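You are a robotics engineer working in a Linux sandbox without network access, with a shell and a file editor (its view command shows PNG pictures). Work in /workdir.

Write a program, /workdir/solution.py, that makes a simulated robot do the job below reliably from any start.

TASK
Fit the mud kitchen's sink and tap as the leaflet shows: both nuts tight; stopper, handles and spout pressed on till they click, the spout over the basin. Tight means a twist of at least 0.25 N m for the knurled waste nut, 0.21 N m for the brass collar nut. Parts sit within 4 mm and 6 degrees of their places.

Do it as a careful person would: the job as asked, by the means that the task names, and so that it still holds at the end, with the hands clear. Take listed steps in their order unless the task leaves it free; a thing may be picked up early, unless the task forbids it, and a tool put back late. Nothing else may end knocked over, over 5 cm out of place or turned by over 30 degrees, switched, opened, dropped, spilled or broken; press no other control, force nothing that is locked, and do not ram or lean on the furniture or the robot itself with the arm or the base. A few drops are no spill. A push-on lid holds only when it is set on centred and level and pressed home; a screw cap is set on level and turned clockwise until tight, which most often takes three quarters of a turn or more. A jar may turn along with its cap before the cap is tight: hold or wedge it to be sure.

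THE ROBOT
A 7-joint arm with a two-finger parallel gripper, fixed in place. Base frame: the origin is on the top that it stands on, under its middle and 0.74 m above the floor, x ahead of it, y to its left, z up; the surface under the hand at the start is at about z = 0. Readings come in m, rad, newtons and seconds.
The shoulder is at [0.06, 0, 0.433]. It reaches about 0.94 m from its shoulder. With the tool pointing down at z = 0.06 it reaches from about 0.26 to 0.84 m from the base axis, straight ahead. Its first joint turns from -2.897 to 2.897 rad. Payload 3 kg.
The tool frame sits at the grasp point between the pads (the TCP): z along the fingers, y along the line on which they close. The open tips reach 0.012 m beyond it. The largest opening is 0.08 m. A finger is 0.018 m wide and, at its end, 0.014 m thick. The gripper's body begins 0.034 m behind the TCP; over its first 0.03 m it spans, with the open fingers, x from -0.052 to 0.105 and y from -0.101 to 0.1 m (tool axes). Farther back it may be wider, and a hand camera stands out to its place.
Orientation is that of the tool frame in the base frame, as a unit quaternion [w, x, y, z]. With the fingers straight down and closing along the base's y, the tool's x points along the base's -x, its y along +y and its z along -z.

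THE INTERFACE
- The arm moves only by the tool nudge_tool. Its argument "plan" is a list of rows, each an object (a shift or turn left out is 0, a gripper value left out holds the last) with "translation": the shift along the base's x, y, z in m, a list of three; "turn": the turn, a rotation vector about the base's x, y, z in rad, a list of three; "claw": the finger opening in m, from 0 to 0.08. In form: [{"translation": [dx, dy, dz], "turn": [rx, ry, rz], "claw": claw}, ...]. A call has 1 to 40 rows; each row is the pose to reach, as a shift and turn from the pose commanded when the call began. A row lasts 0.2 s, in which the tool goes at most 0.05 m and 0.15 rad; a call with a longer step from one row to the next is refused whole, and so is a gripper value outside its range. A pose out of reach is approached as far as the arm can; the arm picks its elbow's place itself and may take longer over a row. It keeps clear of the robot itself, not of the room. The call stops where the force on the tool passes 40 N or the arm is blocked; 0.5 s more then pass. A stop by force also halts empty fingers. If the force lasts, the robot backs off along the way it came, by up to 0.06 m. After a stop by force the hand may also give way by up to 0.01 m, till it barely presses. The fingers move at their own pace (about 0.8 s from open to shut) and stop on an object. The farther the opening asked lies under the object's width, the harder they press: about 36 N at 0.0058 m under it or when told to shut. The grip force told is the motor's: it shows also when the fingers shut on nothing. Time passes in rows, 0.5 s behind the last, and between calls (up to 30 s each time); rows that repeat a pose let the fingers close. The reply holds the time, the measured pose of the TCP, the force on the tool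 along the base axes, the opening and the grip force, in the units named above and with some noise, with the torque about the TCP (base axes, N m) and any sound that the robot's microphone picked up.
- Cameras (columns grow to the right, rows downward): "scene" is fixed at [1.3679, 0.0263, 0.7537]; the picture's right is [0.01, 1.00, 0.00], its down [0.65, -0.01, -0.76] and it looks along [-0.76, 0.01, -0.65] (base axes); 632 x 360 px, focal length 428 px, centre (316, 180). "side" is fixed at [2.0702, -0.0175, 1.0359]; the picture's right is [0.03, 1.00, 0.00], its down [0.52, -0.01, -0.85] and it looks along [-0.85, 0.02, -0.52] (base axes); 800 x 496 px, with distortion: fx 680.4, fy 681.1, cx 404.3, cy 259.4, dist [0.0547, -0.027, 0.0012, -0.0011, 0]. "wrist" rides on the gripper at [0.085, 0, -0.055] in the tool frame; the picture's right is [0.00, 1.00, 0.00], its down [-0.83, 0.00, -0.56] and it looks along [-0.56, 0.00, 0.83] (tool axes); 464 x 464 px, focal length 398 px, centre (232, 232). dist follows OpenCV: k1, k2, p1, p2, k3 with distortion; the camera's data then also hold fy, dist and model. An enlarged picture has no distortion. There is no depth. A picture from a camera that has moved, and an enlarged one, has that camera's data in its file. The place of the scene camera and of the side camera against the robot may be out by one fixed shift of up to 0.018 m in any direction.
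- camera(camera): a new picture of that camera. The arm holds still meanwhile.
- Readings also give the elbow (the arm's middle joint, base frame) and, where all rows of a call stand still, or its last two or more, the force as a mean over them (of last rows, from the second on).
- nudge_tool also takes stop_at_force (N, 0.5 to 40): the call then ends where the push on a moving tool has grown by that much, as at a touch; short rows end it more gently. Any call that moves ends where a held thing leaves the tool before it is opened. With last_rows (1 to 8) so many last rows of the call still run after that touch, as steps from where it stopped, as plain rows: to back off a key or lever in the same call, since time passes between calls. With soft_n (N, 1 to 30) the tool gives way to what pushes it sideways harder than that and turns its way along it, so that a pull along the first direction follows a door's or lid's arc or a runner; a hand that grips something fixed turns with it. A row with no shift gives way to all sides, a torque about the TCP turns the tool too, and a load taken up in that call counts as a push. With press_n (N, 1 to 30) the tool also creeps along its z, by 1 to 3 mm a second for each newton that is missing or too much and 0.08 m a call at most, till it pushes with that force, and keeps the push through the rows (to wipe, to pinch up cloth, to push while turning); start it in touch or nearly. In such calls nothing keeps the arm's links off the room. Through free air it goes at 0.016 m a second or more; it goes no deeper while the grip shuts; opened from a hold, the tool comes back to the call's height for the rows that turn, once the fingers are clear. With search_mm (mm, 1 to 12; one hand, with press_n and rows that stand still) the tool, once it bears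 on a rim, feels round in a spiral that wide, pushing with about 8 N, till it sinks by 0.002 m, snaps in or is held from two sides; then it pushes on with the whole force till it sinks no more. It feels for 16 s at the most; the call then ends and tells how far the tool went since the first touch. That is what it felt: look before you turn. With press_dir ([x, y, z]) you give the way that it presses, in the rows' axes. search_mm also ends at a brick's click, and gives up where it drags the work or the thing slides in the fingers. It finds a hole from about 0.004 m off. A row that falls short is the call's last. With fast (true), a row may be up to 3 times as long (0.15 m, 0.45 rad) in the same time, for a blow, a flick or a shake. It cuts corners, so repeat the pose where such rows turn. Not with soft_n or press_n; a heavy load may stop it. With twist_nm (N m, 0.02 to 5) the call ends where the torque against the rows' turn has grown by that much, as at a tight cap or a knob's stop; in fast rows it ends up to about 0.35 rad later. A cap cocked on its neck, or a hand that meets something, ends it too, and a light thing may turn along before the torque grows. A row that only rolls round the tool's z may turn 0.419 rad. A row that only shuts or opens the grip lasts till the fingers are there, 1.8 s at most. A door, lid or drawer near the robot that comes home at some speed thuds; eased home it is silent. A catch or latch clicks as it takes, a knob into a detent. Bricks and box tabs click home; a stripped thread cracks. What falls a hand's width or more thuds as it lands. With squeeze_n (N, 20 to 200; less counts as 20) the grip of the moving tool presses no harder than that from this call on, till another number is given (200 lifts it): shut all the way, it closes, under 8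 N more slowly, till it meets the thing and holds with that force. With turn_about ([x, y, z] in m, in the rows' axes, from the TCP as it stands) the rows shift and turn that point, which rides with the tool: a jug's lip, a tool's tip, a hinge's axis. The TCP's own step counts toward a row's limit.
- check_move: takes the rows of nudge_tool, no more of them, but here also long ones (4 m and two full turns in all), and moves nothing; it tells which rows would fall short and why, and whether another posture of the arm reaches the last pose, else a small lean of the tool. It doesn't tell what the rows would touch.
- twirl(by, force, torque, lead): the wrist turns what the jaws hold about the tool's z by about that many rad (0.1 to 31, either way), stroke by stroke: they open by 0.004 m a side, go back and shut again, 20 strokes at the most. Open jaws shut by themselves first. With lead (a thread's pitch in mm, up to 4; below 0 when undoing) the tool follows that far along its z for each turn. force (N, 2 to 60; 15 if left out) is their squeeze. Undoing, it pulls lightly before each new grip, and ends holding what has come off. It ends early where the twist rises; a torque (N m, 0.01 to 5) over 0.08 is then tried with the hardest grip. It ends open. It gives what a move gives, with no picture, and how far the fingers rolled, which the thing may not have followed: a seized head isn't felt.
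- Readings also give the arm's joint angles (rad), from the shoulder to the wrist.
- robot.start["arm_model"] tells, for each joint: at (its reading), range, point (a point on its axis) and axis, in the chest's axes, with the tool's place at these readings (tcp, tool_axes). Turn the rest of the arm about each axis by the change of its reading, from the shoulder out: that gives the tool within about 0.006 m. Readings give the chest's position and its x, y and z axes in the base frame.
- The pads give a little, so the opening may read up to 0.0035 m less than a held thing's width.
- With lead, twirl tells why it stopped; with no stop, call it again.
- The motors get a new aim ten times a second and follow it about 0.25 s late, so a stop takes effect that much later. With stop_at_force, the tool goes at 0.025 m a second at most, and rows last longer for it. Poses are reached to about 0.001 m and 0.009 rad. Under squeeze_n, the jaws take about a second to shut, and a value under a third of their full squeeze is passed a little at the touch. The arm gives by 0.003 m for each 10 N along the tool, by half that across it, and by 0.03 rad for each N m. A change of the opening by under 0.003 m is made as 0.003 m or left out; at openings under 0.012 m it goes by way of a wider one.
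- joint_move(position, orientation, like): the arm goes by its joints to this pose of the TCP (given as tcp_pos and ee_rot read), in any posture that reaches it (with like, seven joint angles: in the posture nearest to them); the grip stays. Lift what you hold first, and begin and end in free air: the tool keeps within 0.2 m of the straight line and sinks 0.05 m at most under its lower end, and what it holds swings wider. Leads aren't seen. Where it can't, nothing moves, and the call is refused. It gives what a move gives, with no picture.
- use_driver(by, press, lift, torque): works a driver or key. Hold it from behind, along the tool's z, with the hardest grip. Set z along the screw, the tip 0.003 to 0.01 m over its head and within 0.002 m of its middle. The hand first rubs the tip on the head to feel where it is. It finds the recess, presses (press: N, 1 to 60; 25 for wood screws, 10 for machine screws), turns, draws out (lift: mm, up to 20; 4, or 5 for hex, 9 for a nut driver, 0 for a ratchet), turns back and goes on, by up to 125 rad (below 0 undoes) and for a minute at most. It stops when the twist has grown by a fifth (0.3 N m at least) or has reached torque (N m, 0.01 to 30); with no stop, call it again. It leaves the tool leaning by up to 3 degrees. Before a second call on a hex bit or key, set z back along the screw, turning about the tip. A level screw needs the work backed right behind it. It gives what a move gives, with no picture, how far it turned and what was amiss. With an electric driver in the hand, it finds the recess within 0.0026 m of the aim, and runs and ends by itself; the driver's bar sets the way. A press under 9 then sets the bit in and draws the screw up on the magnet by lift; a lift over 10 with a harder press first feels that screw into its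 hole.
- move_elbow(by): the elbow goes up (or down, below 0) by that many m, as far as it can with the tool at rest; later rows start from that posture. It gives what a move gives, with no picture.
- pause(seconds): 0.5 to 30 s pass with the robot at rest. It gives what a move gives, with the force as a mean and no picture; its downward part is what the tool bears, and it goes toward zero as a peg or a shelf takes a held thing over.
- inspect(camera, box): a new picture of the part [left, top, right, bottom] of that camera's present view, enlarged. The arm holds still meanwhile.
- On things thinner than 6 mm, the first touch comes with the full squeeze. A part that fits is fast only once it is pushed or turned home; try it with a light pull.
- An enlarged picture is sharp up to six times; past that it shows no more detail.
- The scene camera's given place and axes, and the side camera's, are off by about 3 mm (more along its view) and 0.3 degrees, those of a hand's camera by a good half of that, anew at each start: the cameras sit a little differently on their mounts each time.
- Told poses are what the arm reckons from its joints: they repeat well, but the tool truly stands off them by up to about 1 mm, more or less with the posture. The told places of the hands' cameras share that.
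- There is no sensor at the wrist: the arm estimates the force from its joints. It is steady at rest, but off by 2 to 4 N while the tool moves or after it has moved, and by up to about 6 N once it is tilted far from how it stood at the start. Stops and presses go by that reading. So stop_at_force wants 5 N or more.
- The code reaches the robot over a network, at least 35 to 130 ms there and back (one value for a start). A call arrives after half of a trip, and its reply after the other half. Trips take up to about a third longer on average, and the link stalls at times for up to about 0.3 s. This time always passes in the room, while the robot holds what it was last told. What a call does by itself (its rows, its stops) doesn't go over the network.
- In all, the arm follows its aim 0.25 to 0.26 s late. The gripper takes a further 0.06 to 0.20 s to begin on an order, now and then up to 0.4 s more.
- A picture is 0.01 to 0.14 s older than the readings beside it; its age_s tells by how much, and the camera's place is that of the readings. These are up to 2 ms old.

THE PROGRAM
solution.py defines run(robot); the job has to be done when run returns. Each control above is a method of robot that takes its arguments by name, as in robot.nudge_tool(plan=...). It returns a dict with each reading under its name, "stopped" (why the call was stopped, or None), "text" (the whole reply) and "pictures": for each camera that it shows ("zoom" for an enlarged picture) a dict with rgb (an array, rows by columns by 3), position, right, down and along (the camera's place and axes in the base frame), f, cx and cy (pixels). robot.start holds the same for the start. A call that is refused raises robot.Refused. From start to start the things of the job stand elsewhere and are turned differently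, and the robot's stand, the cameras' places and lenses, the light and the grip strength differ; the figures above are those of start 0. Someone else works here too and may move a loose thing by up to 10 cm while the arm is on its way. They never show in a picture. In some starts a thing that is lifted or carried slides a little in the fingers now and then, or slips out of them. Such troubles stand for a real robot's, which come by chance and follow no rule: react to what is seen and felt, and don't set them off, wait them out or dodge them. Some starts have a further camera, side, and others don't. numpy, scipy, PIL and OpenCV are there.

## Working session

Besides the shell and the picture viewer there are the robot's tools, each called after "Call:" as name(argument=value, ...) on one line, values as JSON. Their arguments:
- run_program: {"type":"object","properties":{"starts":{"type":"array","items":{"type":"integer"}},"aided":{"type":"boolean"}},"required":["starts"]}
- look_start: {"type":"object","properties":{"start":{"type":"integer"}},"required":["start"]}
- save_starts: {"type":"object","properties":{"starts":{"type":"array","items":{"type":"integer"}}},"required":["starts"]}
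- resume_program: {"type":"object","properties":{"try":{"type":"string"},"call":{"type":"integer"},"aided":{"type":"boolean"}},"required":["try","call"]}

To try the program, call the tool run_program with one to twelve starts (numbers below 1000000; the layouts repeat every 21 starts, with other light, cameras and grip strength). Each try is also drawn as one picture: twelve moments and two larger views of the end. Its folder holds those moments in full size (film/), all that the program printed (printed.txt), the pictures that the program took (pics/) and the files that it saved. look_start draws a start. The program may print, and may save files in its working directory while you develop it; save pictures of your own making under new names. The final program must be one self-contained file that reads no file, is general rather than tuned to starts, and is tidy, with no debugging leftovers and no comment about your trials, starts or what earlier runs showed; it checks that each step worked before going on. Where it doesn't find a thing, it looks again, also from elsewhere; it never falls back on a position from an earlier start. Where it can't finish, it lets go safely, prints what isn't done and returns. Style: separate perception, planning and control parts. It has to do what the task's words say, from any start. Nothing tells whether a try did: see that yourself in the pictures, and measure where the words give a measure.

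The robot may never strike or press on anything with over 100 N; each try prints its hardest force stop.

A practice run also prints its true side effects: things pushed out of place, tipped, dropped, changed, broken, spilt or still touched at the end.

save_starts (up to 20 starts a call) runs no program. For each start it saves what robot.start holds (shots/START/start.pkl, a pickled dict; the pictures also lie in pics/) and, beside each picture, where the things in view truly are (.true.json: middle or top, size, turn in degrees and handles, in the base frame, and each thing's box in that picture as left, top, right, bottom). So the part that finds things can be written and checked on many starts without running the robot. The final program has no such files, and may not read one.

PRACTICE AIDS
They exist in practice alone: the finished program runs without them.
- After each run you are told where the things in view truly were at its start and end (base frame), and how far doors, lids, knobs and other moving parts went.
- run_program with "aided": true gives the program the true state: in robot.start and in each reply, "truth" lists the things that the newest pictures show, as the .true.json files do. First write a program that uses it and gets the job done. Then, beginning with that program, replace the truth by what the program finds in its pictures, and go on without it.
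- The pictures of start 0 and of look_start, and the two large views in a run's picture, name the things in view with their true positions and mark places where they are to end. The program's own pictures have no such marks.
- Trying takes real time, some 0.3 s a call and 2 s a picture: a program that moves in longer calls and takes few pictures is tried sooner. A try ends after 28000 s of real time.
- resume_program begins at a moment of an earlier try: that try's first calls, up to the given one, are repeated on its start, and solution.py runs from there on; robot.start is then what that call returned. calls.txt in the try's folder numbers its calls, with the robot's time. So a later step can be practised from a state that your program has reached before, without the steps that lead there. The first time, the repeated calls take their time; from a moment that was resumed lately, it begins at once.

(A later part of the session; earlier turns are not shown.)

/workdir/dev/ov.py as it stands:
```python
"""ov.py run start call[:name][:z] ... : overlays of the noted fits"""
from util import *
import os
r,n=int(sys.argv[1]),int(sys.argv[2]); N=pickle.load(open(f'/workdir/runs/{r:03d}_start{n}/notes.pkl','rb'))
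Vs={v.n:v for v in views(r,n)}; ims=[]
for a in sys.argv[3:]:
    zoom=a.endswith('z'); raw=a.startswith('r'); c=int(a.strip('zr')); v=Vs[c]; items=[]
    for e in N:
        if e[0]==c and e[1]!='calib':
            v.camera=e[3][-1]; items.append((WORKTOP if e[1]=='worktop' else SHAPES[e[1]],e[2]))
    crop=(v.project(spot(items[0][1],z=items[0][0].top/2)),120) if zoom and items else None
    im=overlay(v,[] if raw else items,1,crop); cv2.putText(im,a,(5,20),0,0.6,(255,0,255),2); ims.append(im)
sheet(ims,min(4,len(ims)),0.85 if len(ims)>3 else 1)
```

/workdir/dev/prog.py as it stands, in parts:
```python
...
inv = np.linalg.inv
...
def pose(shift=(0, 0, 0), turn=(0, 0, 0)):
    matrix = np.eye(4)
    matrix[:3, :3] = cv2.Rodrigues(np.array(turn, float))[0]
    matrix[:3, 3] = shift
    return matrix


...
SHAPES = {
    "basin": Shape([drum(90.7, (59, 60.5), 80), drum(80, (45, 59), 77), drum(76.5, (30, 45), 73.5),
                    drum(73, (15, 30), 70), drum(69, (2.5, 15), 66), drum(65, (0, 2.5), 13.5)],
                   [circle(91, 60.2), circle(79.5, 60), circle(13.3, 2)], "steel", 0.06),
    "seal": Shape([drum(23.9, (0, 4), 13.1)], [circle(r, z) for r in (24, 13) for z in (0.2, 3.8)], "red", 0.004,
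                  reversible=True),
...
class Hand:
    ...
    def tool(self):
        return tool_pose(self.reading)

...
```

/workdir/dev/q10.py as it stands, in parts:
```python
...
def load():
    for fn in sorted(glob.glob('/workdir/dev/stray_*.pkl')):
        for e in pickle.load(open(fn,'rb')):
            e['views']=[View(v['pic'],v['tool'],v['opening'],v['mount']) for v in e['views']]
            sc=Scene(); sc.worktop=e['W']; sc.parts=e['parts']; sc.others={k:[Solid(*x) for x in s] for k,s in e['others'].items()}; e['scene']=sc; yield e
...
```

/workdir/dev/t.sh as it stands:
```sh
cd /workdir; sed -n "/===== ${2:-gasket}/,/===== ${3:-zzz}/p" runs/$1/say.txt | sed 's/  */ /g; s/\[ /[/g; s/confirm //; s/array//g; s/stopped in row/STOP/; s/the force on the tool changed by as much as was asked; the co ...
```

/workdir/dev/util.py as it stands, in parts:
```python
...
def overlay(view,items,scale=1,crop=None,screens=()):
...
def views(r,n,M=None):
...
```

```bash
cd /workdir; sh dev/t.sh 047_start15 gasket bridge | head -42; echo; sh dev/t.sh 047_start15 "blue handle" spout | head -44; grep "W \[" runs/047_start15/say.txt
```

```text
===== gasket
 153 24 t416 [344.5 104. 89.1] F [-0.4, 0.4, 0.8] w 0.0559 
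 154 joint 0 t419 [344.3 104.5 88.9] F [-0.6, 0.7, -0.4] w 0.0559 
 155 1 t420 [336.5 101.2 85.5] F [0.3, -0.9, -0.1] w 0.0559 
* 157 gasket sup 0.80 col 0.83 [297.2 131.5 20. ] d [-0.3 -0.5 0. ] r [0. 0. 0.002]
 158 3 t422 [337.7 101.9 65.9] F [-0.3, 0.0, 1.2] w 0.0559 
 159 8 {'saf': 10} t425 [337.2 101.5 26. ] F [-0.4, 0.1, 0.2] w 0.0559 
* 161 gasket sup 0.60 col 0.86 [297. 131.3 20. ] d [0. 0.3 0. ] r [0. 0. 0.003]
 162 4 t428 [337.2 101.5 26.1] F [-0.3, 0.1, 0.1] w 0.037 
 163 6 t430 [337.3 101.6 66.2] F [-1.0, 0.3, -1.3] w 0.037 
* 165 gasket sup 0.64 col 0.95 [293. 135.4 61.6] d [-5.7 -0.4 -1.5] r [0.02 -0.09 0.021]
 166 20 t437 [568.6 -146.4 201.5] F [-0.6, 1.0, -0.2] w 0.037 
 167 2 t438 [568.3 -146.3 175.3] F [-1.4, 0.0, 0.9] w 0.037 
* 169 gasket sup 0.71 col 0.95 [529.9 -108.6 165.4] d [-4.4 -0.7 -1.2] r [0.029 -0.064 0.027]
 170 2 {'saf': 7} t440 [568.6 -144.7 168.3] F [-1.4, 0.5, 0.6] w 0.037 
 171 2 {'saf': 7} t442 [567.9 -146. 161.3] F [-1.1, 0.0, 0.2] w 0.037 
 172 2 {'saf': 7} t443 [567.6 -145.1 157.6] F [-1.3, -0.5, 0.1] w 0.037  STOP 2: 
* 172 set on gasket 149.7856 [0.267 0.413 17.786]
# the gasket does not go onto its seat; trying again
 173 9 {'saf': 28} t445 [567.6 -145.4 198. ] F [-0.6, -0.2, -1.8] w 0.037 
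* 175 gasket sup 0.64 col 0.92 [530. -110.4 190.5] d [-1.6 0.7 -2.4] r [-0.024 -0.045 -0.009]
 176 2 t448 [565.8 -144.1 172.1] F [-0.8, 0.2, 0.6] w 0.037 
* 178 gasket sup 0.67 col 0.93 [529.1 -106.5 165.6] d [-2.6 0.3 -1.8] r [-0.022 -0.05 -0.008]
 179 2 {'saf': 7} t450 [565.8 -144.2 165.1] F [-0.7, 0.2, 1.2] w 0.037 
 180 2 {'saf': 7} t451 [565.2 -145.4 157.8] F [-0.1, 0.2, 1.0] w 0.037 
 181 2 {'saf': 7} t452 [566.1 -144.2 151.3] F [-0.9, -0.6, 0.5] w 0.037 
 182 2 {'saf': 7} t454 [566. -145. 144.1] F [-1.0, 0.0, 1.0] w 0.037 
 183 4 {'saf': 7} t455 [566. -144.6 141.1] F [-1.0, 1.0, 0.7] w 0.037  STOP 3: 
* 183 set on gasket 134.5202 [0.154 -0.168 2.52 ]
 184 4 t457 [566.1 -144.6 141.1] F [-1.1, 1.0, 1.0] w 0.0559 
 185 10 {'saf': 15} t459 [563.8 -144.3 191.1] F [-0.8, -0.2, -1.0] w 0.0559 
 186 2 t460 [529.5 -106.4 200.4] F [-0.4, -0.6, 0.0] w 0.0559 
* 188 gasket sup 0.93 col 0.80 [530.3 -107.9 132.8] d [-1.2 -0.4 -1.6] r [-0.033 0.015 -0.009]
 189 3 t463 [528.9 -108.1 179.2] F [-1.3, -0.2, 1.0] w 0.0559 
 190 8 {'saf': 10} t466 [530. -107.6 139.3] F [-1.2, -0.4, 1.5] w 0.0559 
* 192 gasket sup 0.73 col 0.82 [530.2 -108.3 133.1] d [-0.3 0.3 0.3] r [-0. 0.002 0.001]
 193 4 t469 [529.9 -107.7 139.3] F [-1.1, -0.4, 1.5] w 0.037 
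 194 1 t470 [529.2 -107.3 139.1] F [1.0, 1.5, 1.3] w 0.037 
 195 1 {'saf': 28} t470 [529. -107.1 139. ] F [0.3, -0.8, 4.9] w 0.037 
 196 1 {'saf': 28} t471 [528.9 -106.7 138.4] F [-3.4, -0.5, 8.8] w 0.037 
 197 1 {'saf': 28} t472 [529.1 -107.2 136.3] F [-2.4, 0.8, 8.5] w 0.037 
 198 1 {'saf': 28} t473 [528.7 -106.9 134.5] F [-1.3, -1.3, 8.8] w 0.037 

===== blue handle
 338 20 t846 [297.3 309.6 79.6] F [0.8, -0.5, 1.1] w 0.0599 
* 340 blue handle sup 0.70 col 0.92 [298.3 310.1 0. ] d [0.5 -0.9 0. ] r [0. 0. -0.015]
 341 3 t849 [298.8 309.7 59.7] F [-0.4, -0.2, 1.4] w 0.0599 
 342 9 {'saf': 10} t852 [298.9 309.8 19.6] F [-1.2, -1.0, 1.2] w 0.0599 
* 344 blue handle sup 0.58 col 0.94 [298.4 310.2 0. ] d [0.1 -0. 0. ] r [0. 0. -0.002]
 345 4 t855 [298.8 309.9 19.8] F [-1.1, -1.0, 1.4] w 0.0322 
 346 6 t857 [298.6 309.6 60.4] F [-1.0, 0.9, -1.4] w 0.0322 
* 348 blue handle sup 0.58 col 0.97 [298.1 309.1 41. ] d [0.3 -0.5 -0.5] r [0.005 0.005 -0.003]
 349 23 t865 [487.9 -66.5 194.5] F [0.1, 1.0, 0.1] w 0.0318 
 350 2 t866 [488.6 -66.7 167.4] F [-0.7, -0.1, 2.1] w 0.0318 
* 352 blue handle sup 0.74 col 0.52 [488.5 -66.8 147.6] d [-0.2 -0.5 0.3] r [0.006 -0.011 -0.001]
 353 1 {'saf': 7} t868 [487.5 -66.9 164. ] F [0.4, 0.1, 1.2] w 0.0318 
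 354 1 {'saf': 7} t869 [488.8 -66.5 161.4] F [-0.5, -1.2, 1.1] w 0.0318 
 355 1 {'saf': 7} t870 [487.8 -66.4 157.9] F [0.2, -0.3, 0.5] w 0.0318 
 356 1 {'saf': 7} t871 [488. -67.3 154.6] F [0.1, 0.7, 0.3] w 0.0318 
 357 5 {'saf': 7} t872 [488.1 -67.1 153. ] F [-0.8, 0.2, -1.0] w 0.0318  STOP 2: 
* 357 set on blue handle 133.0918 [0.105 -0.12 9.592]
# the blue handle does not go onto its seat; trying again
 358 9 {'saf': 28} t874 [487.6 -67.1 193. ] F [-0.9, -0.4, -0.8] w 0.0318 
* 360 blue handle sup 0.74 col 0.56 [487.7 -66.4 172.9] d [0.2 -0.4 0.1] r [0.002 -0.01 -0.004]
 361 2 t877 [488. -67.9 168.9] F [-0.8, -0.6, 0.7] w 0.0318 
* 363 blue handle sup 0.73 col 0.53 [487.7 -67.4 149.2] d [-0.1 -0.6 0.2] r [0.008 -0.011 -0.002]
 364 1 {'saf': 7} t879 [488.4 -66.9 165.7] F [-0.6, 0.0, 0.6] w 0.0318 
 365 1 {'saf': 7} t880 [488.2 -66.8 161.9] F [-1.3, -0.3, 0.8] w 0.0318 
 366 1 {'saf': 7} t881 [488.2 -66.7 159. ] F [-1.1, -0.4, 1.3] w 0.0318 
 367 1 {'saf': 7} t882 [488.3 -67.2 155.8] F [-1.4, -0.9, 0.5] w 0.0318 
 368 5 {'saf': 7} t883 [488.1 -66.9 144.4] F [-0.4, 0.9, 1.9] w 0.0318  STOP 5: 
* 368 set on blue handle 124.5499 [-0.073 0.014 1.05 ]
 369 8 {'press_n': 12} t885 [488.3 -66.8 144.2] F [-4.0, 3.9, 11.9] w 0.0318 
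 370 8 {'press_n': 20} t888 [488.1 -66.4 143.1] F [-6.4, 4.3, 20.6] w 0.0318  heard: snap
* 370 clicked blue handle 123.2493 20 1
 371 2 t888 [488.1 -66.4 143.1] F [-2.1, 3.8, 7.1] w 0.0318 
 372 2 t890 [488.1 -66.4 143.1] F [-0.6, 3.9, 4.3] w 0.0318 
 373 4 t892 [488.1 -66.3 143. ] F [-0.3, -0.1, 1.6] w 0.0599 
 374 10 {'saf': 15} t894 [488.3 -67.9 191.5] F [-0.8, -0.6, 0.4] w 0.0599 
 375 1 t895 [488.3 -67.9 191.3] F [-0.8, -0.6, 0.3] w 0.0599 
 376 2 t896 [486.7 -37.4 246. ] F [-1.0, -0.7, -0.4] w 0.0799 
* 378 blue handle sup 0.72 col 0.85 [487.4 -66.7 121.9] d [-0.6 0.3 -0.7] r [0.012 0.008 0.011]
* 378 inspect blue handle [0.001 0. 0.014]
# the blue handle is fitted
===== spout
* 32 W [625.3 -11.3  -0. ] [-0.039 -0.066 45.055] mount [ 84.2   0.7 -54.4]
```

```bash
cd /workdir/dev; python ov.py 47 15 161 165 169 178
```

```text
(no output)
```

View /workdir/v.png

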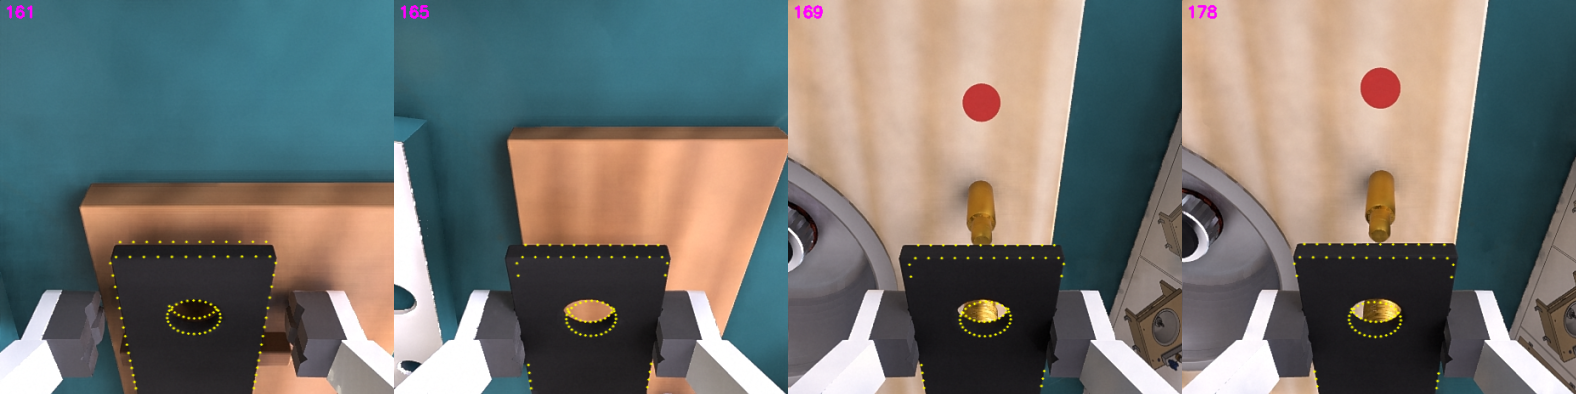

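```bash
cd /workdir/dev; python - <<'E'
from util import *
ims=[]
for r,n,c in ((47,15,161),(47,15,165),(47,13,226)):
    N=pickle.load(open(f'/workdir/runs/{r:03d}_start{n}/notes.pkl','rb')); v={v.n:v for v in views(r,n)}[c]; e=[e for e in N if e[0]==c][0]; v.camera=e[3][-1]
    if c==161: G=inv(v.tool)@e[2]
    F=v.tool@G@pose((0,0,0)) if c==165 else e[2]
    v.rgb=(255*(v.rgb/255.)**0.55).astype(np.uint8)
    ims.append(cv2.resize(overlay(v,[(SHAPES['gasket'],F)],1.2,(np.array([232,350]),114)),(520,520)))
cv2.imwrite('/workdir/v.png',np.hstack(ims)[...,::-1])
E
```

```text
(no output)
```

View /workdir/v.png

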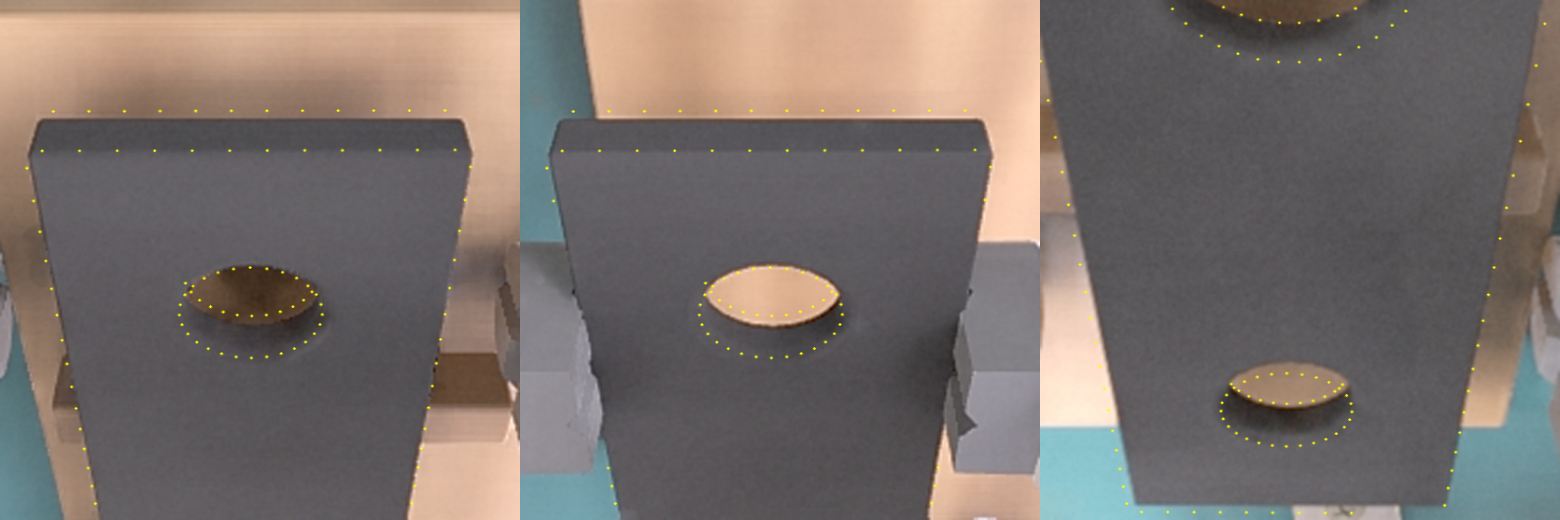

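```bash
cd /workdir; ls src dev; wc -l src/*.py; cat src/a_geometry.py src/b_world.py
```

```text
dev:
W0.npy
W6.npy
build.sh
c6.npy
dbg.py
e1.py
e2.py
e3.py
e4.py
e5.py
e6.py
e7.py
e8.py
e9.py
ed.py
harness.py
kin1.py
last.sh
lib0.py
lib1.py
m1.py
m10.py
m11.py
m2.py
m3.py
m4.py
m5.py
m6.py
m7.py
m8.py
m9.py
mk.sh
mk6.sh
mont.py
mount0.npy
mount6.npy
n1.py
n10.py
n11.py
n2.py
n3.py
n4.py
n5.py
n6.py
n7.py
n8.py
n9.py
notes.pkl
ov.py
p1.py
p2.py
p3.py
p4.py
p5.py
p6.py
p7.py
plan_all.py
prog.py
q1.py
q10.py
q11.py
q12.py
q13.py
q14.py
q15.py
q2.py
q3.py
q4.py
q5.py
q6.py
q7.py
q8.py
q9.py
r1.py
r2.py
rp.py
s.sh
say.txt
seal.pkl
stray_43_12.pkl
sum.sh
t.sh
util.py
vis0.py

src:
a_geometry.py
b_world.py
c_perception.py
d_finders.py
e_planning.py
g_control.py
h_job.py
  250 src/a_geometry.py
  155 src/b_world.py
  234 src/c_perception.py
  308 src/d_finders.py
  355 src/e_planning.py
  160 src/g_control.py
  432 src/h_job.py
 1894 total
"""Fits the mud kitchen's sink and tap in the order of the leaflet.

Geometry    poses, solids and the shapes of the parts, the worktop and the robot
Perception  finds shapes in the wrist camera's pictures, by colour first and then by edges
Planning    chooses grips, viewpoints and paths that are in reach and clear of things
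Control     moves the arm and the fingers and takes the pictures
The job     the steps of the leaflet, each one checked before the next begins

Poses are 4 x 4 matrices; units are metres, radians and newtons unless a name says otherwise.
"""
import itertools
from dataclasses import dataclass, field
from functools import cached_property

import cv2
import numpy as np
from scipy.ndimage import gaussian_filter1d
from scipy.optimize import least_squares
from scipy.spatial.transform import Rotation

# ======================================================================================
# Geometry
# ======================================================================================

MM = 0.001
EX, EY, UP = np.eye(3)
inv = np.linalg.inv
norm = np.linalg.norm


class Trouble(Exception):
    """Something did not go as planned; the step may look afresh and try again."""


def pose(shift=(0, 0, 0), turn=(0, 0, 0)):
    matrix = np.eye(4)
    matrix[:3, :3] = cv2.Rodrigues(np.array(turn, float))[0]
    matrix[:3, 3] = shift
    return matrix


def poses(changes):
    """A stack of poses from rows of six numbers: a shift and a turn."""
    matrices = np.tile(np.eye(4), (len(changes), 1, 1))
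    matrices[:, :3, :3], matrices[:, :3, 3] = Rotation.from_rotvec(changes[:, 3:]).as_matrix(), changes[:, :3]
    return matrices


def level(position, yaw=0.0):
    return pose(position, (0, 0, yaw))


def place(frame):
    return frame[..., :3, 3]


def shifted(frame, shift):
    return pose(shift) @ frame


def carry(frame, points):
    """The points, given in the frame (or in each of a stack of frames), in the outer frame."""
    return points @ np.swapaxes(frame[..., :3, :3], -1, -2) + frame[..., None, :3, 3]


def spot(frame, x=0.0, y=0.0, z=0.0):
    return (frame @ (x, y, z, 1))[:3]


def turn_between(first, second):
    return Rotation.from_matrix(second[:3, :3] @ first[:3, :3].T).as_rotvec()


def blend(first, second, share):
    """The pose that lies this share of the way from the first to the second."""
    result = pose(turn=share * turn_between(first, second)) @ first
    result[:3, 3] = place(first) + share * (place(second) - place(first))
    return result


def yaw_of(frame):
    return np.arctan2(frame[1, 0], frame[0, 0])


def tilt_of(frame):
    return np.arccos(min(1.0, abs(frame[2, 2])))


def wrap(angle, period=2 * np.pi):
    return (angle + period / 2) % period - period / 2


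def unit(vectors):
    return vectors / np.maximum(norm(vectors, axis=-1, keepdims=True), 1e-12)


def heading(angle):
    return np.stack([np.cos(angle), np.sin(angle), np.zeros_like(angle)], -1)


def apart(first, second):
    """The level distance between two points."""
    return norm((np.asarray(first) - second)[..., :2], axis=-1)


def hand_down(position, yaw=0.0, pitch=0.0, roll=0.0):
    """A tool pose with the fingers down and the camera looking along the yaw.

    Pitch leans the hand away from its camera's side, roll leans it towards a finger."""
    upright = level(position, yaw) @ np.diag([-1.0, 1, -1, 1])
    return upright @ pose(turn=(roll, 0, 0)) @ pose(turn=(0, pitch, 0))


@dataclass
class Solid:
    """A box, widened all round its z axis by a radius and drilled along it by a bore."""
    low: np.ndarray
    high: np.ndarray
    radius: float = 0.0
    bore: float = 0.0
    frame: np.ndarray = field(default_factory=pose)

    def at(self, frame):
        return Solid(self.low, self.high, self.radius, self.bore, frame @ self.frame)

    def ball(self):
        """The middle and the radius of a ball that holds the solid."""
        half = (self.high - self.low) / 2
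        return spot(self.frame, *(self.low + half)), np.hypot(norm(half[:2]) + self.radius, half[2])

    def corners(self):
        rim = self.radius * heading(np.arange(12) * np.pi / 6)
        corners = np.array(list(itertools.product(*zip(self.low, self.high))))
        return carry(self.frame, (corners[:, None] + rim).reshape(-1, 3))

    def distance(self, points):
        local = (points - place(self.frame)) @ self.frame[:3, :3]
        x, y, z = np.moveaxis(np.maximum(self.low - local, local - self.high), -1, 0)
        side = np.hypot(x.clip(0), y.clip(0)) + np.maximum(x, y).clip(max=0) - self.radius
        if self.bore:
            side = np.maximum(side, self.bore - np.hypot(local[..., 0], local[..., 1]))
        return np.hypot(side.clip(0), z.clip(0)) + np.maximum(side, z).clip(max=0)

    def skin(self, pitch):
        """Points on the solid, about a pitch apart."""
        def span(low, high):
            return np.linspace(low, high, 1 + int(np.ceil((high - low) / pitch)))

        if self.radius:
            rings = [r * heading(span(0, 2 * np.pi * r) / r) for r in span(max(self.bore, MM), self.radius)]
            points = np.vstack([np.vstack(rings) + z * UP for z in span(self.low[2], self.high[2])])
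        else:
            points = np.array(list(itertools.product(*map(span, self.low, self.high))))
        points = carry(self.frame, points)
        return points[np.abs(self.distance(points)) < 0.1 * MM]


def box(xs, ys, zs, bore=0.0):
    """A box from three ranges in mm."""
    low, high = np.sort([xs, ys, zs]).T * MM
    return Solid(low, high, bore=bore * MM)


def drum(radius, zs, bore=0.0, at=(0, 0)):
    """An upright cylinder or ring, in mm."""
    return Solid(UP * zs[0] * MM, UP * zs[1] * MM, radius * MM, bore * MM, pose(np.r_[at, 0] * MM))


def rod(radius, start, end):
    """A cylinder between two points, in mm."""
    along = np.subtract(end, start)
    turn = Rotation.align_vectors([along], [UP])[0].as_rotvec()
    return drum(radius, (0, norm(along))).at(pose(np.multiply(start, MM), turn))


def distance_to(solids, points, within):
    """Each point's distance from the nearest solid, as far as it lies under `within`."""
    flat = points.reshape(-1, 3)
    nearest = np.full(len(flat), float(within))
    low, high = flat.min(0), flat.max(0)
    for solid in solids:
        middle, reach = solid.ball()
        if norm(middle - middle.clip(low, high)) < reach + within:
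            near = np.flatnonzero(((flat - middle) ** 2).sum(1) < (reach + within) ** 2)
            nearest[near] = np.minimum(nearest[near], solid.distance(flat[near]))
    return nearest.reshape(points.shape[:-1])


# An edge is a list of rows: a point, the direction there and, for a tube's outline, its radius.

def circle(radius, z, at=(0, 0)):
    angles = np.linspace(0, 2 * np.pi, int(np.clip(4 * radius, 24, 120)), endpoint=False)
    return np.c_[(radius * heading(angles) + (*at, z)) * MM, heading(angles + np.pi / 2), 0 * angles]


def line(*corners, tube=0.0, pitch=3.0):
    rows = []
    for start, end in zip(corners, corners[1:]):
        along = np.subtract(end, start)
        count = int(np.clip(norm(along) / pitch, 1, 40))
        rows += [[*(start + along * (i + 0.5) / count) * MM, *unit(along), tube * MM] for i in range(count)]
    return np.array(rows)


def frame_edges(xs, ys, z):
    return line(*[(xs[i], ys[j], z) for i, j in ((0, 0), (1, 0), (1, 1), (0, 1), (0, 0))])


@dataclass
class Shape:
    """What a thing looks like, with the origin in the middle of its foot."""
    solids: list
    edges: list
    colour: str = ""
    top: float = 0.0          # height of the face that shows its colour
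    period: float = 0.0       # the turn after which it looks the same; 0 for round things
    reversible: bool = False  # it is the same either way up

    def solids_at(self, frame):
        return [solid.at(frame) for solid in self.solids]

    def edges_at(self, frame):
        return [np.c_[carry(frame, rows[:, :3]), rows[:, 3:6] @ frame[:3, :3].T, rows[:, 6]] for rows in self.edges]

    def skin(self, pitch=8 * MM):
        return np.vstack([solid.skin(pitch) for solid in self.solids])

    def surface(self, count):
        """So many points spread over the outside, and the outward directions there."""
        skin = self.skin(2 * MM)
        skin = skin[np.random.default_rng(0).permutation(len(skin))[:8 * count]]
        probes = skin[:, None] + 0.3 * MM * np.vstack([np.eye(3), -np.eye(3)])
        depths = distance_to(self.solids, probes, MM)
        outer = depths.max(1) > 0.15 * MM
        return skin[outer][:count], unit(depths[:, :3] - depths[:, 3:])[outer][:count]

    @cached_property
    def ball(self):
        """The shape's middle, and how far it reaches from there."""
        skin = self.skin()
        middle = (skin.min(0) + skin.max(0)) / 2
        return middle, norm(skin - middle, axis=1).max()

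    def squared(self, frame):
        """Of the poses that look the same, one with z upwards and, if it is round, with y level."""
        if self.reversible and frame[2, 2] < 0:
            frame = frame @ pose(self.top * UP, np.pi * EX)
        if not self.period:
            frame = frame @ level((0, 0, 0), np.arctan2(frame[2, 1], frame[2, 0]))
        return frame


STEM_PITCH = 58


def nut_shape(radius, bore, height, colour):
    """A knurled ring whose rims are chamfered."""
    solids = [drum(radius - 0.3, (1, height - 0.8), bore + 0.2), drum(radius - 1, (0, height), bore + 1.2)]
    rims = ((radius - 0.8, height), (radius, height - 0.8), (bore + 1, height), (bore, height - 1), (radius - 0.2, 1))
    return Shape(solids, [circle(r, z) for r, z in rims], colour, height * MM, reversible=True)


def plate_shape(height, holes, chamfer, colour):
    """The gasket or the bridge: a bar with a hole for each of the three stems."""
    centres = (-STEM_PITCH, 0, STEM_PITCH)
    solids = [box(xs, (-19, 19), (0, height), bore + chamfer / 2).at(pose((x * MM, 0, 0)))
              for x, xs, bore in zip(centres, ((-22, 29), (-29, 29), (-29, 22)), holes)]
    edges = [frame_edges((-80, 80), (-19, 19), z) for z in (0, height)]
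    for x, bore in zip(centres, holes):
        edges += [circle(bore + chamfer, height, (x, 0)), circle(bore, height - chamfer if chamfer else 0, (x, 0))]
    return Shape(solids, edges, colour, height * MM, np.pi, reversible=True)


def handle_shape(colour):
    """A hub with a cross of four arms, whose edges are rounded."""
    corners = [(y, z) for y in (-3.5, 3.5) for z in (17, 22.5)]
    arm = [((11, *corner), (20, *corner)) for corner in corners]
    arm += [((20, *corners[i]), (20, *corners[j])) for i, j in ((0, 1), (1, 3), (3, 2), (2, 0))]
    edges = [line(*carry(level((0, 0, 0), k * np.pi / 2), np.array(ends)), tube=2, pitch=1.5)
             for k in range(4) for ends in arm]
    solids = [drum(10.8, (0, 11)), drum(9.5, (11, 24)), drum(8.7, (24, 26)),
              box((-21.3, 21.3), (-4.8, 4.8), (15.7, 23.9)), box((-4.8, 4.8), (-21.3, 21.3), (15.7, 23.9))]
    return Shape(solids, edges + [circle(11, 1), circle(9, 26)], colour, 0.024, np.pi / 2)


def spout_shape():
    """The origin is under the socket and the nozzle lies along +x."""
    bend = np.linspace(0, np.pi / 2, 5)
    path = ([(0, 0, 31)] + [(37 - 37 * np.cos(a), 0, 70.5 + 37 * np.sin(a)) for a in bend]
            + [(67 + 18 * np.sin(a), 0, 89.5 + 18 * np.cos(a)) for a in bend] + [(85, 0, 73)])
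    solids = [drum(11.7, (0, 19)), drum(8.5, (19, 31)), drum(9, (60, 72), at=(85, 0))]
    edges = [line(*path, tube=8), line((0, 0, 1), (0, 0, 18), tube=12, pitch=1.5),
             line((85, 0, 61), (85, 0, 71), tube=9.3, pitch=1.5), circle(12, 0), circle(12, 19.3),
             circle(9, 28.5), circle(9.3, 60, (85, 0)), circle(9.3, 72, (85, 0))]
    return Shape(solids + [rod(7.6, a, b) for a, b in zip(path, path[1:])], edges, "steel", 0.112, 2 * np.pi)


SHAPES = {
    "basin": Shape([drum(90.7, (59, 60.5), 80), drum(80, (45, 59), 77), drum(76.5, (30, 45), 73.5),
                    drum(73, (15, 30), 70), drum(69, (2.5, 15), 66), drum(65, (0, 2.5), 13.5)],
                   [circle(91, 60.2), circle(79.5, 60), circle(13.3, 2)], "steel", 0.06),
    "seal": Shape([drum(23.9, (0, 4), 13.1)], [circle(r, z) for r in (24, 13) for z in (0.2, 3.8)], "red", 0.004,
                  reversible=True),
    "waste nut": nut_shape(23, 12.3, 18, "steel"),
    "stopper": Shape([drum(8.5, (0, 7)), drum(16.6, (7, 11.8)), drum(7.4, (11.8, 26)), drum(5.6, (26, 29))],
                     [circle(17, 7.3), circle(16.8, 12), circle(5.9, 29),
                      line((0, 0, 13), (0, 0, 26), tube=7.7, pitch=1.5)], "black", 0.012),
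    "gasket": plate_shape(5, (7, 9.9, 7), 0, "black"),
    "bridge": plate_shape(20, (6.7, 9.7, 6.7), 1.1, "steel"),
    "collar nut": nut_shape(16, 9.25, 13, "brass"),
    "red handle": handle_shape("red"),
    "blue handle": handle_shape("blue"),
    "spout": spout_shape(),
}

# Between the fingers, which close along its y, the seal is oval.
SQUEEZED_SEAL = Shape(SHAPES["seal"].solids, [rows * (1, 0.91, 1, 1, 1, 1, 1) for rows in SHAPES["seal"].edges],
                      "red", 0.004)

# The seal is handed out on a wooden rest, the gasket and the spout on a wooden board.
REST_HEIGHT = {"seal": 0.0154, "gasket": 0.020, "spout": 0.0104}
SEAL_REST = [drum(50, (0, 8)), drum(30, (8, 16))]
BOARD = [box((-105, 105), (-50, 50), (0, 10))] + [box((x - 4, x + 4), (-7, 48), (10, 20)) for x in (-10, 50)]
SPOUT_ON_BOARD = pose((-0.081, -0.028, REST_HEIGHT["spout"]), (0, 0.03, 0))
BOARD_WITH_SPOUT = Shape(
    BOARD + SHAPES["spout"].solids_at(SPOUT_ON_BOARD),
    [frame_edges((-105, 105), (-50, 50), 10)] + SHAPES["spout"].edges_at(SPOUT_ON_BOARD),
    "no table", 0.01, 2 * np.pi)

# The leaflet leans back from its front edge, which lies along y; it faces +x.
LEAFLET_TOP = (-153, 265)
LEAFLET = Shape(
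    [box((-193, 0), (-210, 210), (0, 6))]
    + [box((-193 + 30 * k / 8, LEAFLET_TOP[0] * k / 8 - 6), (-210, 210), (33 * k, 33 * k + 33)) for k in range(8)],
    [line((0, -210, 0), (0, 210, 0), (LEAFLET_TOP[0], 210, LEAFLET_TOP[1]),
          (LEAFLET_TOP[0], -210, LEAFLET_TOP[1]), (0, -210, 0))], period=2 * np.pi)


# The worktop's frame: the origin is on the table under the drain, x points to the front
# and y to the side of the blue dot.
DECK = 94
STEM_LINE = -136
DOTS = {"red": -100, "blue": 100}
DOT_RADIUS = 7.8
DECK_X, DECK_Y = (-174, 106), (-160, 160)
STEMS = (-STEM_PITCH, STEM_PITCH)

WORKTOP = Shape(
    [box(DECK_X, DECK_Y, (76, DECK), bore=81.5), box(DECK_X, DECK_Y, (0, 76), bore=100),
     drum(26, (0, 35.5)), drum(12, (35.5, 51)), drum(8, (DECK, 116), at=(STEM_LINE, 0)),
     drum(9, (116, 135), at=(STEM_LINE, 0)), drum(6, (135, 151), at=(STEM_LINE, 0))]
    + [drum(r, zs, at=(STEM_LINE, y)) for y in STEMS for r, zs in ((6, (DECK, 124)), (4, (124, 134)))]
    + [drum(DOT_RADIUS, (DECK, DECK + 0.1), at=(STEM_LINE, y)) for y in DOTS.values()],
    [circle(DOT_RADIUS, DECK, (STEM_LINE, y)) for y in DOTS.values()]
    + [line((STEM_LINE, y, 98), (STEM_LINE, y, 121), tube=6) for y in STEMS]
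    + [line((STEM_LINE, y, 125), (STEM_LINE, y, 133), tube=4, pitch=1) for y in STEMS]
    + [line((STEM_LINE, 0, 137), (STEM_LINE, 0, 150), tube=6, pitch=1)]
    + [circle(81.5, DECK), circle(26, 35.5), circle(8.7, 51), frame_edges(DECK_X, DECK_Y, DECK)])


@dataclass
class Part:
    """Where a part belongs and how it is held, in mm. Heights are those of its foot."""
    seat: tuple               # its place at the end, in the worktop's frame
    over: float               # the top of what it goes over or into
    entry: float              # where the close fit begins
    set_on: float             # how far down it goes without force
    grip: float               # the TCP's height above its foot
    opening: float            # of the fingers before they shut on it
    width: float              # that the fingers read when they hold it
    fixing: str = "release"
    turn: float = 0.0         # of its seat against the worktop
    torque: float = 0.0       # N m, with a margin over what counts as tight
    cant: float = 0.0         # it goes in tipped away from the fingers by this angle


PARTS = {
    "basin": Part((0, 0, 36), DECK, 63, 59, 46.5, 45, 4.5, "centre", cant=0.1),
    "seal": Part((0, 0, 38.5), 51, 51, 50, 13.3, 65, 43.4),
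    "waste nut": Part((0, 0, 43), 51, 52, 51, 21, 62, 44, "screw", torque=0.35),
    "stopper": Part((0, 0, 54), 61, 61, 55.5, 27, 48, 14.5, "click"),
    "gasket": Part((STEM_LINE, 0, DECK), 151, 135, 132, 6, 56, 37, "flatten", np.pi / 2),
    "bridge": Part((STEM_LINE, 0, 99), 151, 135, 99, 23, 60, 37.5, turn=np.pi / 2),
    "collar nut": Part((STEM_LINE, 0, 119), 151, 135, 128, 14, 50, 30.5, "screw", torque=0.3),
    "red handle": Part((STEM_LINE, STEMS[0], 122), 134, 134, 123.5, 20, 60, 32, "click"),
    "blue handle": Part((STEM_LINE, STEMS[1], 122), 134, 134, 123.5, 20, 60, 32, "click"),
    "spout": Part((STEM_LINE, 0, 134.5), 151, 151, 136, 83, 50, 15, "click"),
}

TABLE = box((-2000, 2000), (-2000, 2000), (-50, 0))
ROBOT_STAND = [box((-210, 149), (-130, 221), (66, 103)), drum(85, (0, 520), at=(60, 0)),
               drum(38, (0, 1200), at=(-170, 170))]

# The hand, in the tool's frame: body, counterweight, camera with its arm, flange with its lug, cable.
HAND = [box((-19, 19), (-102, 102), (-106, -34)), box((-52, -19), (-16, 16), (-82, -46)),
        box((75, 111), (-18, 18), (-85, -49)), box((19, 75), (-12, 12), (-100, -70)),
        drum(47, (-150, -106)), box((-33, 33), (-103, -30), (-150, -106)), box((-15, 15), (45, 107), (-128, -85))]


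def finger_solids(opening):
    """The two fingers in the tool's frame."""
    half = opening / MM / 2
    return [box((-wide, wide), (side * (half + inner), side * (half + outer)), zs) for side in (-1, 1)
            for wide, inner, outer, zs in ((9.5, 0, 14.5, (-7, 12)), (10, 3, 20, (-22, -7)),
                                           (10.5, 3, 25.5, (-35, -22)))]
```

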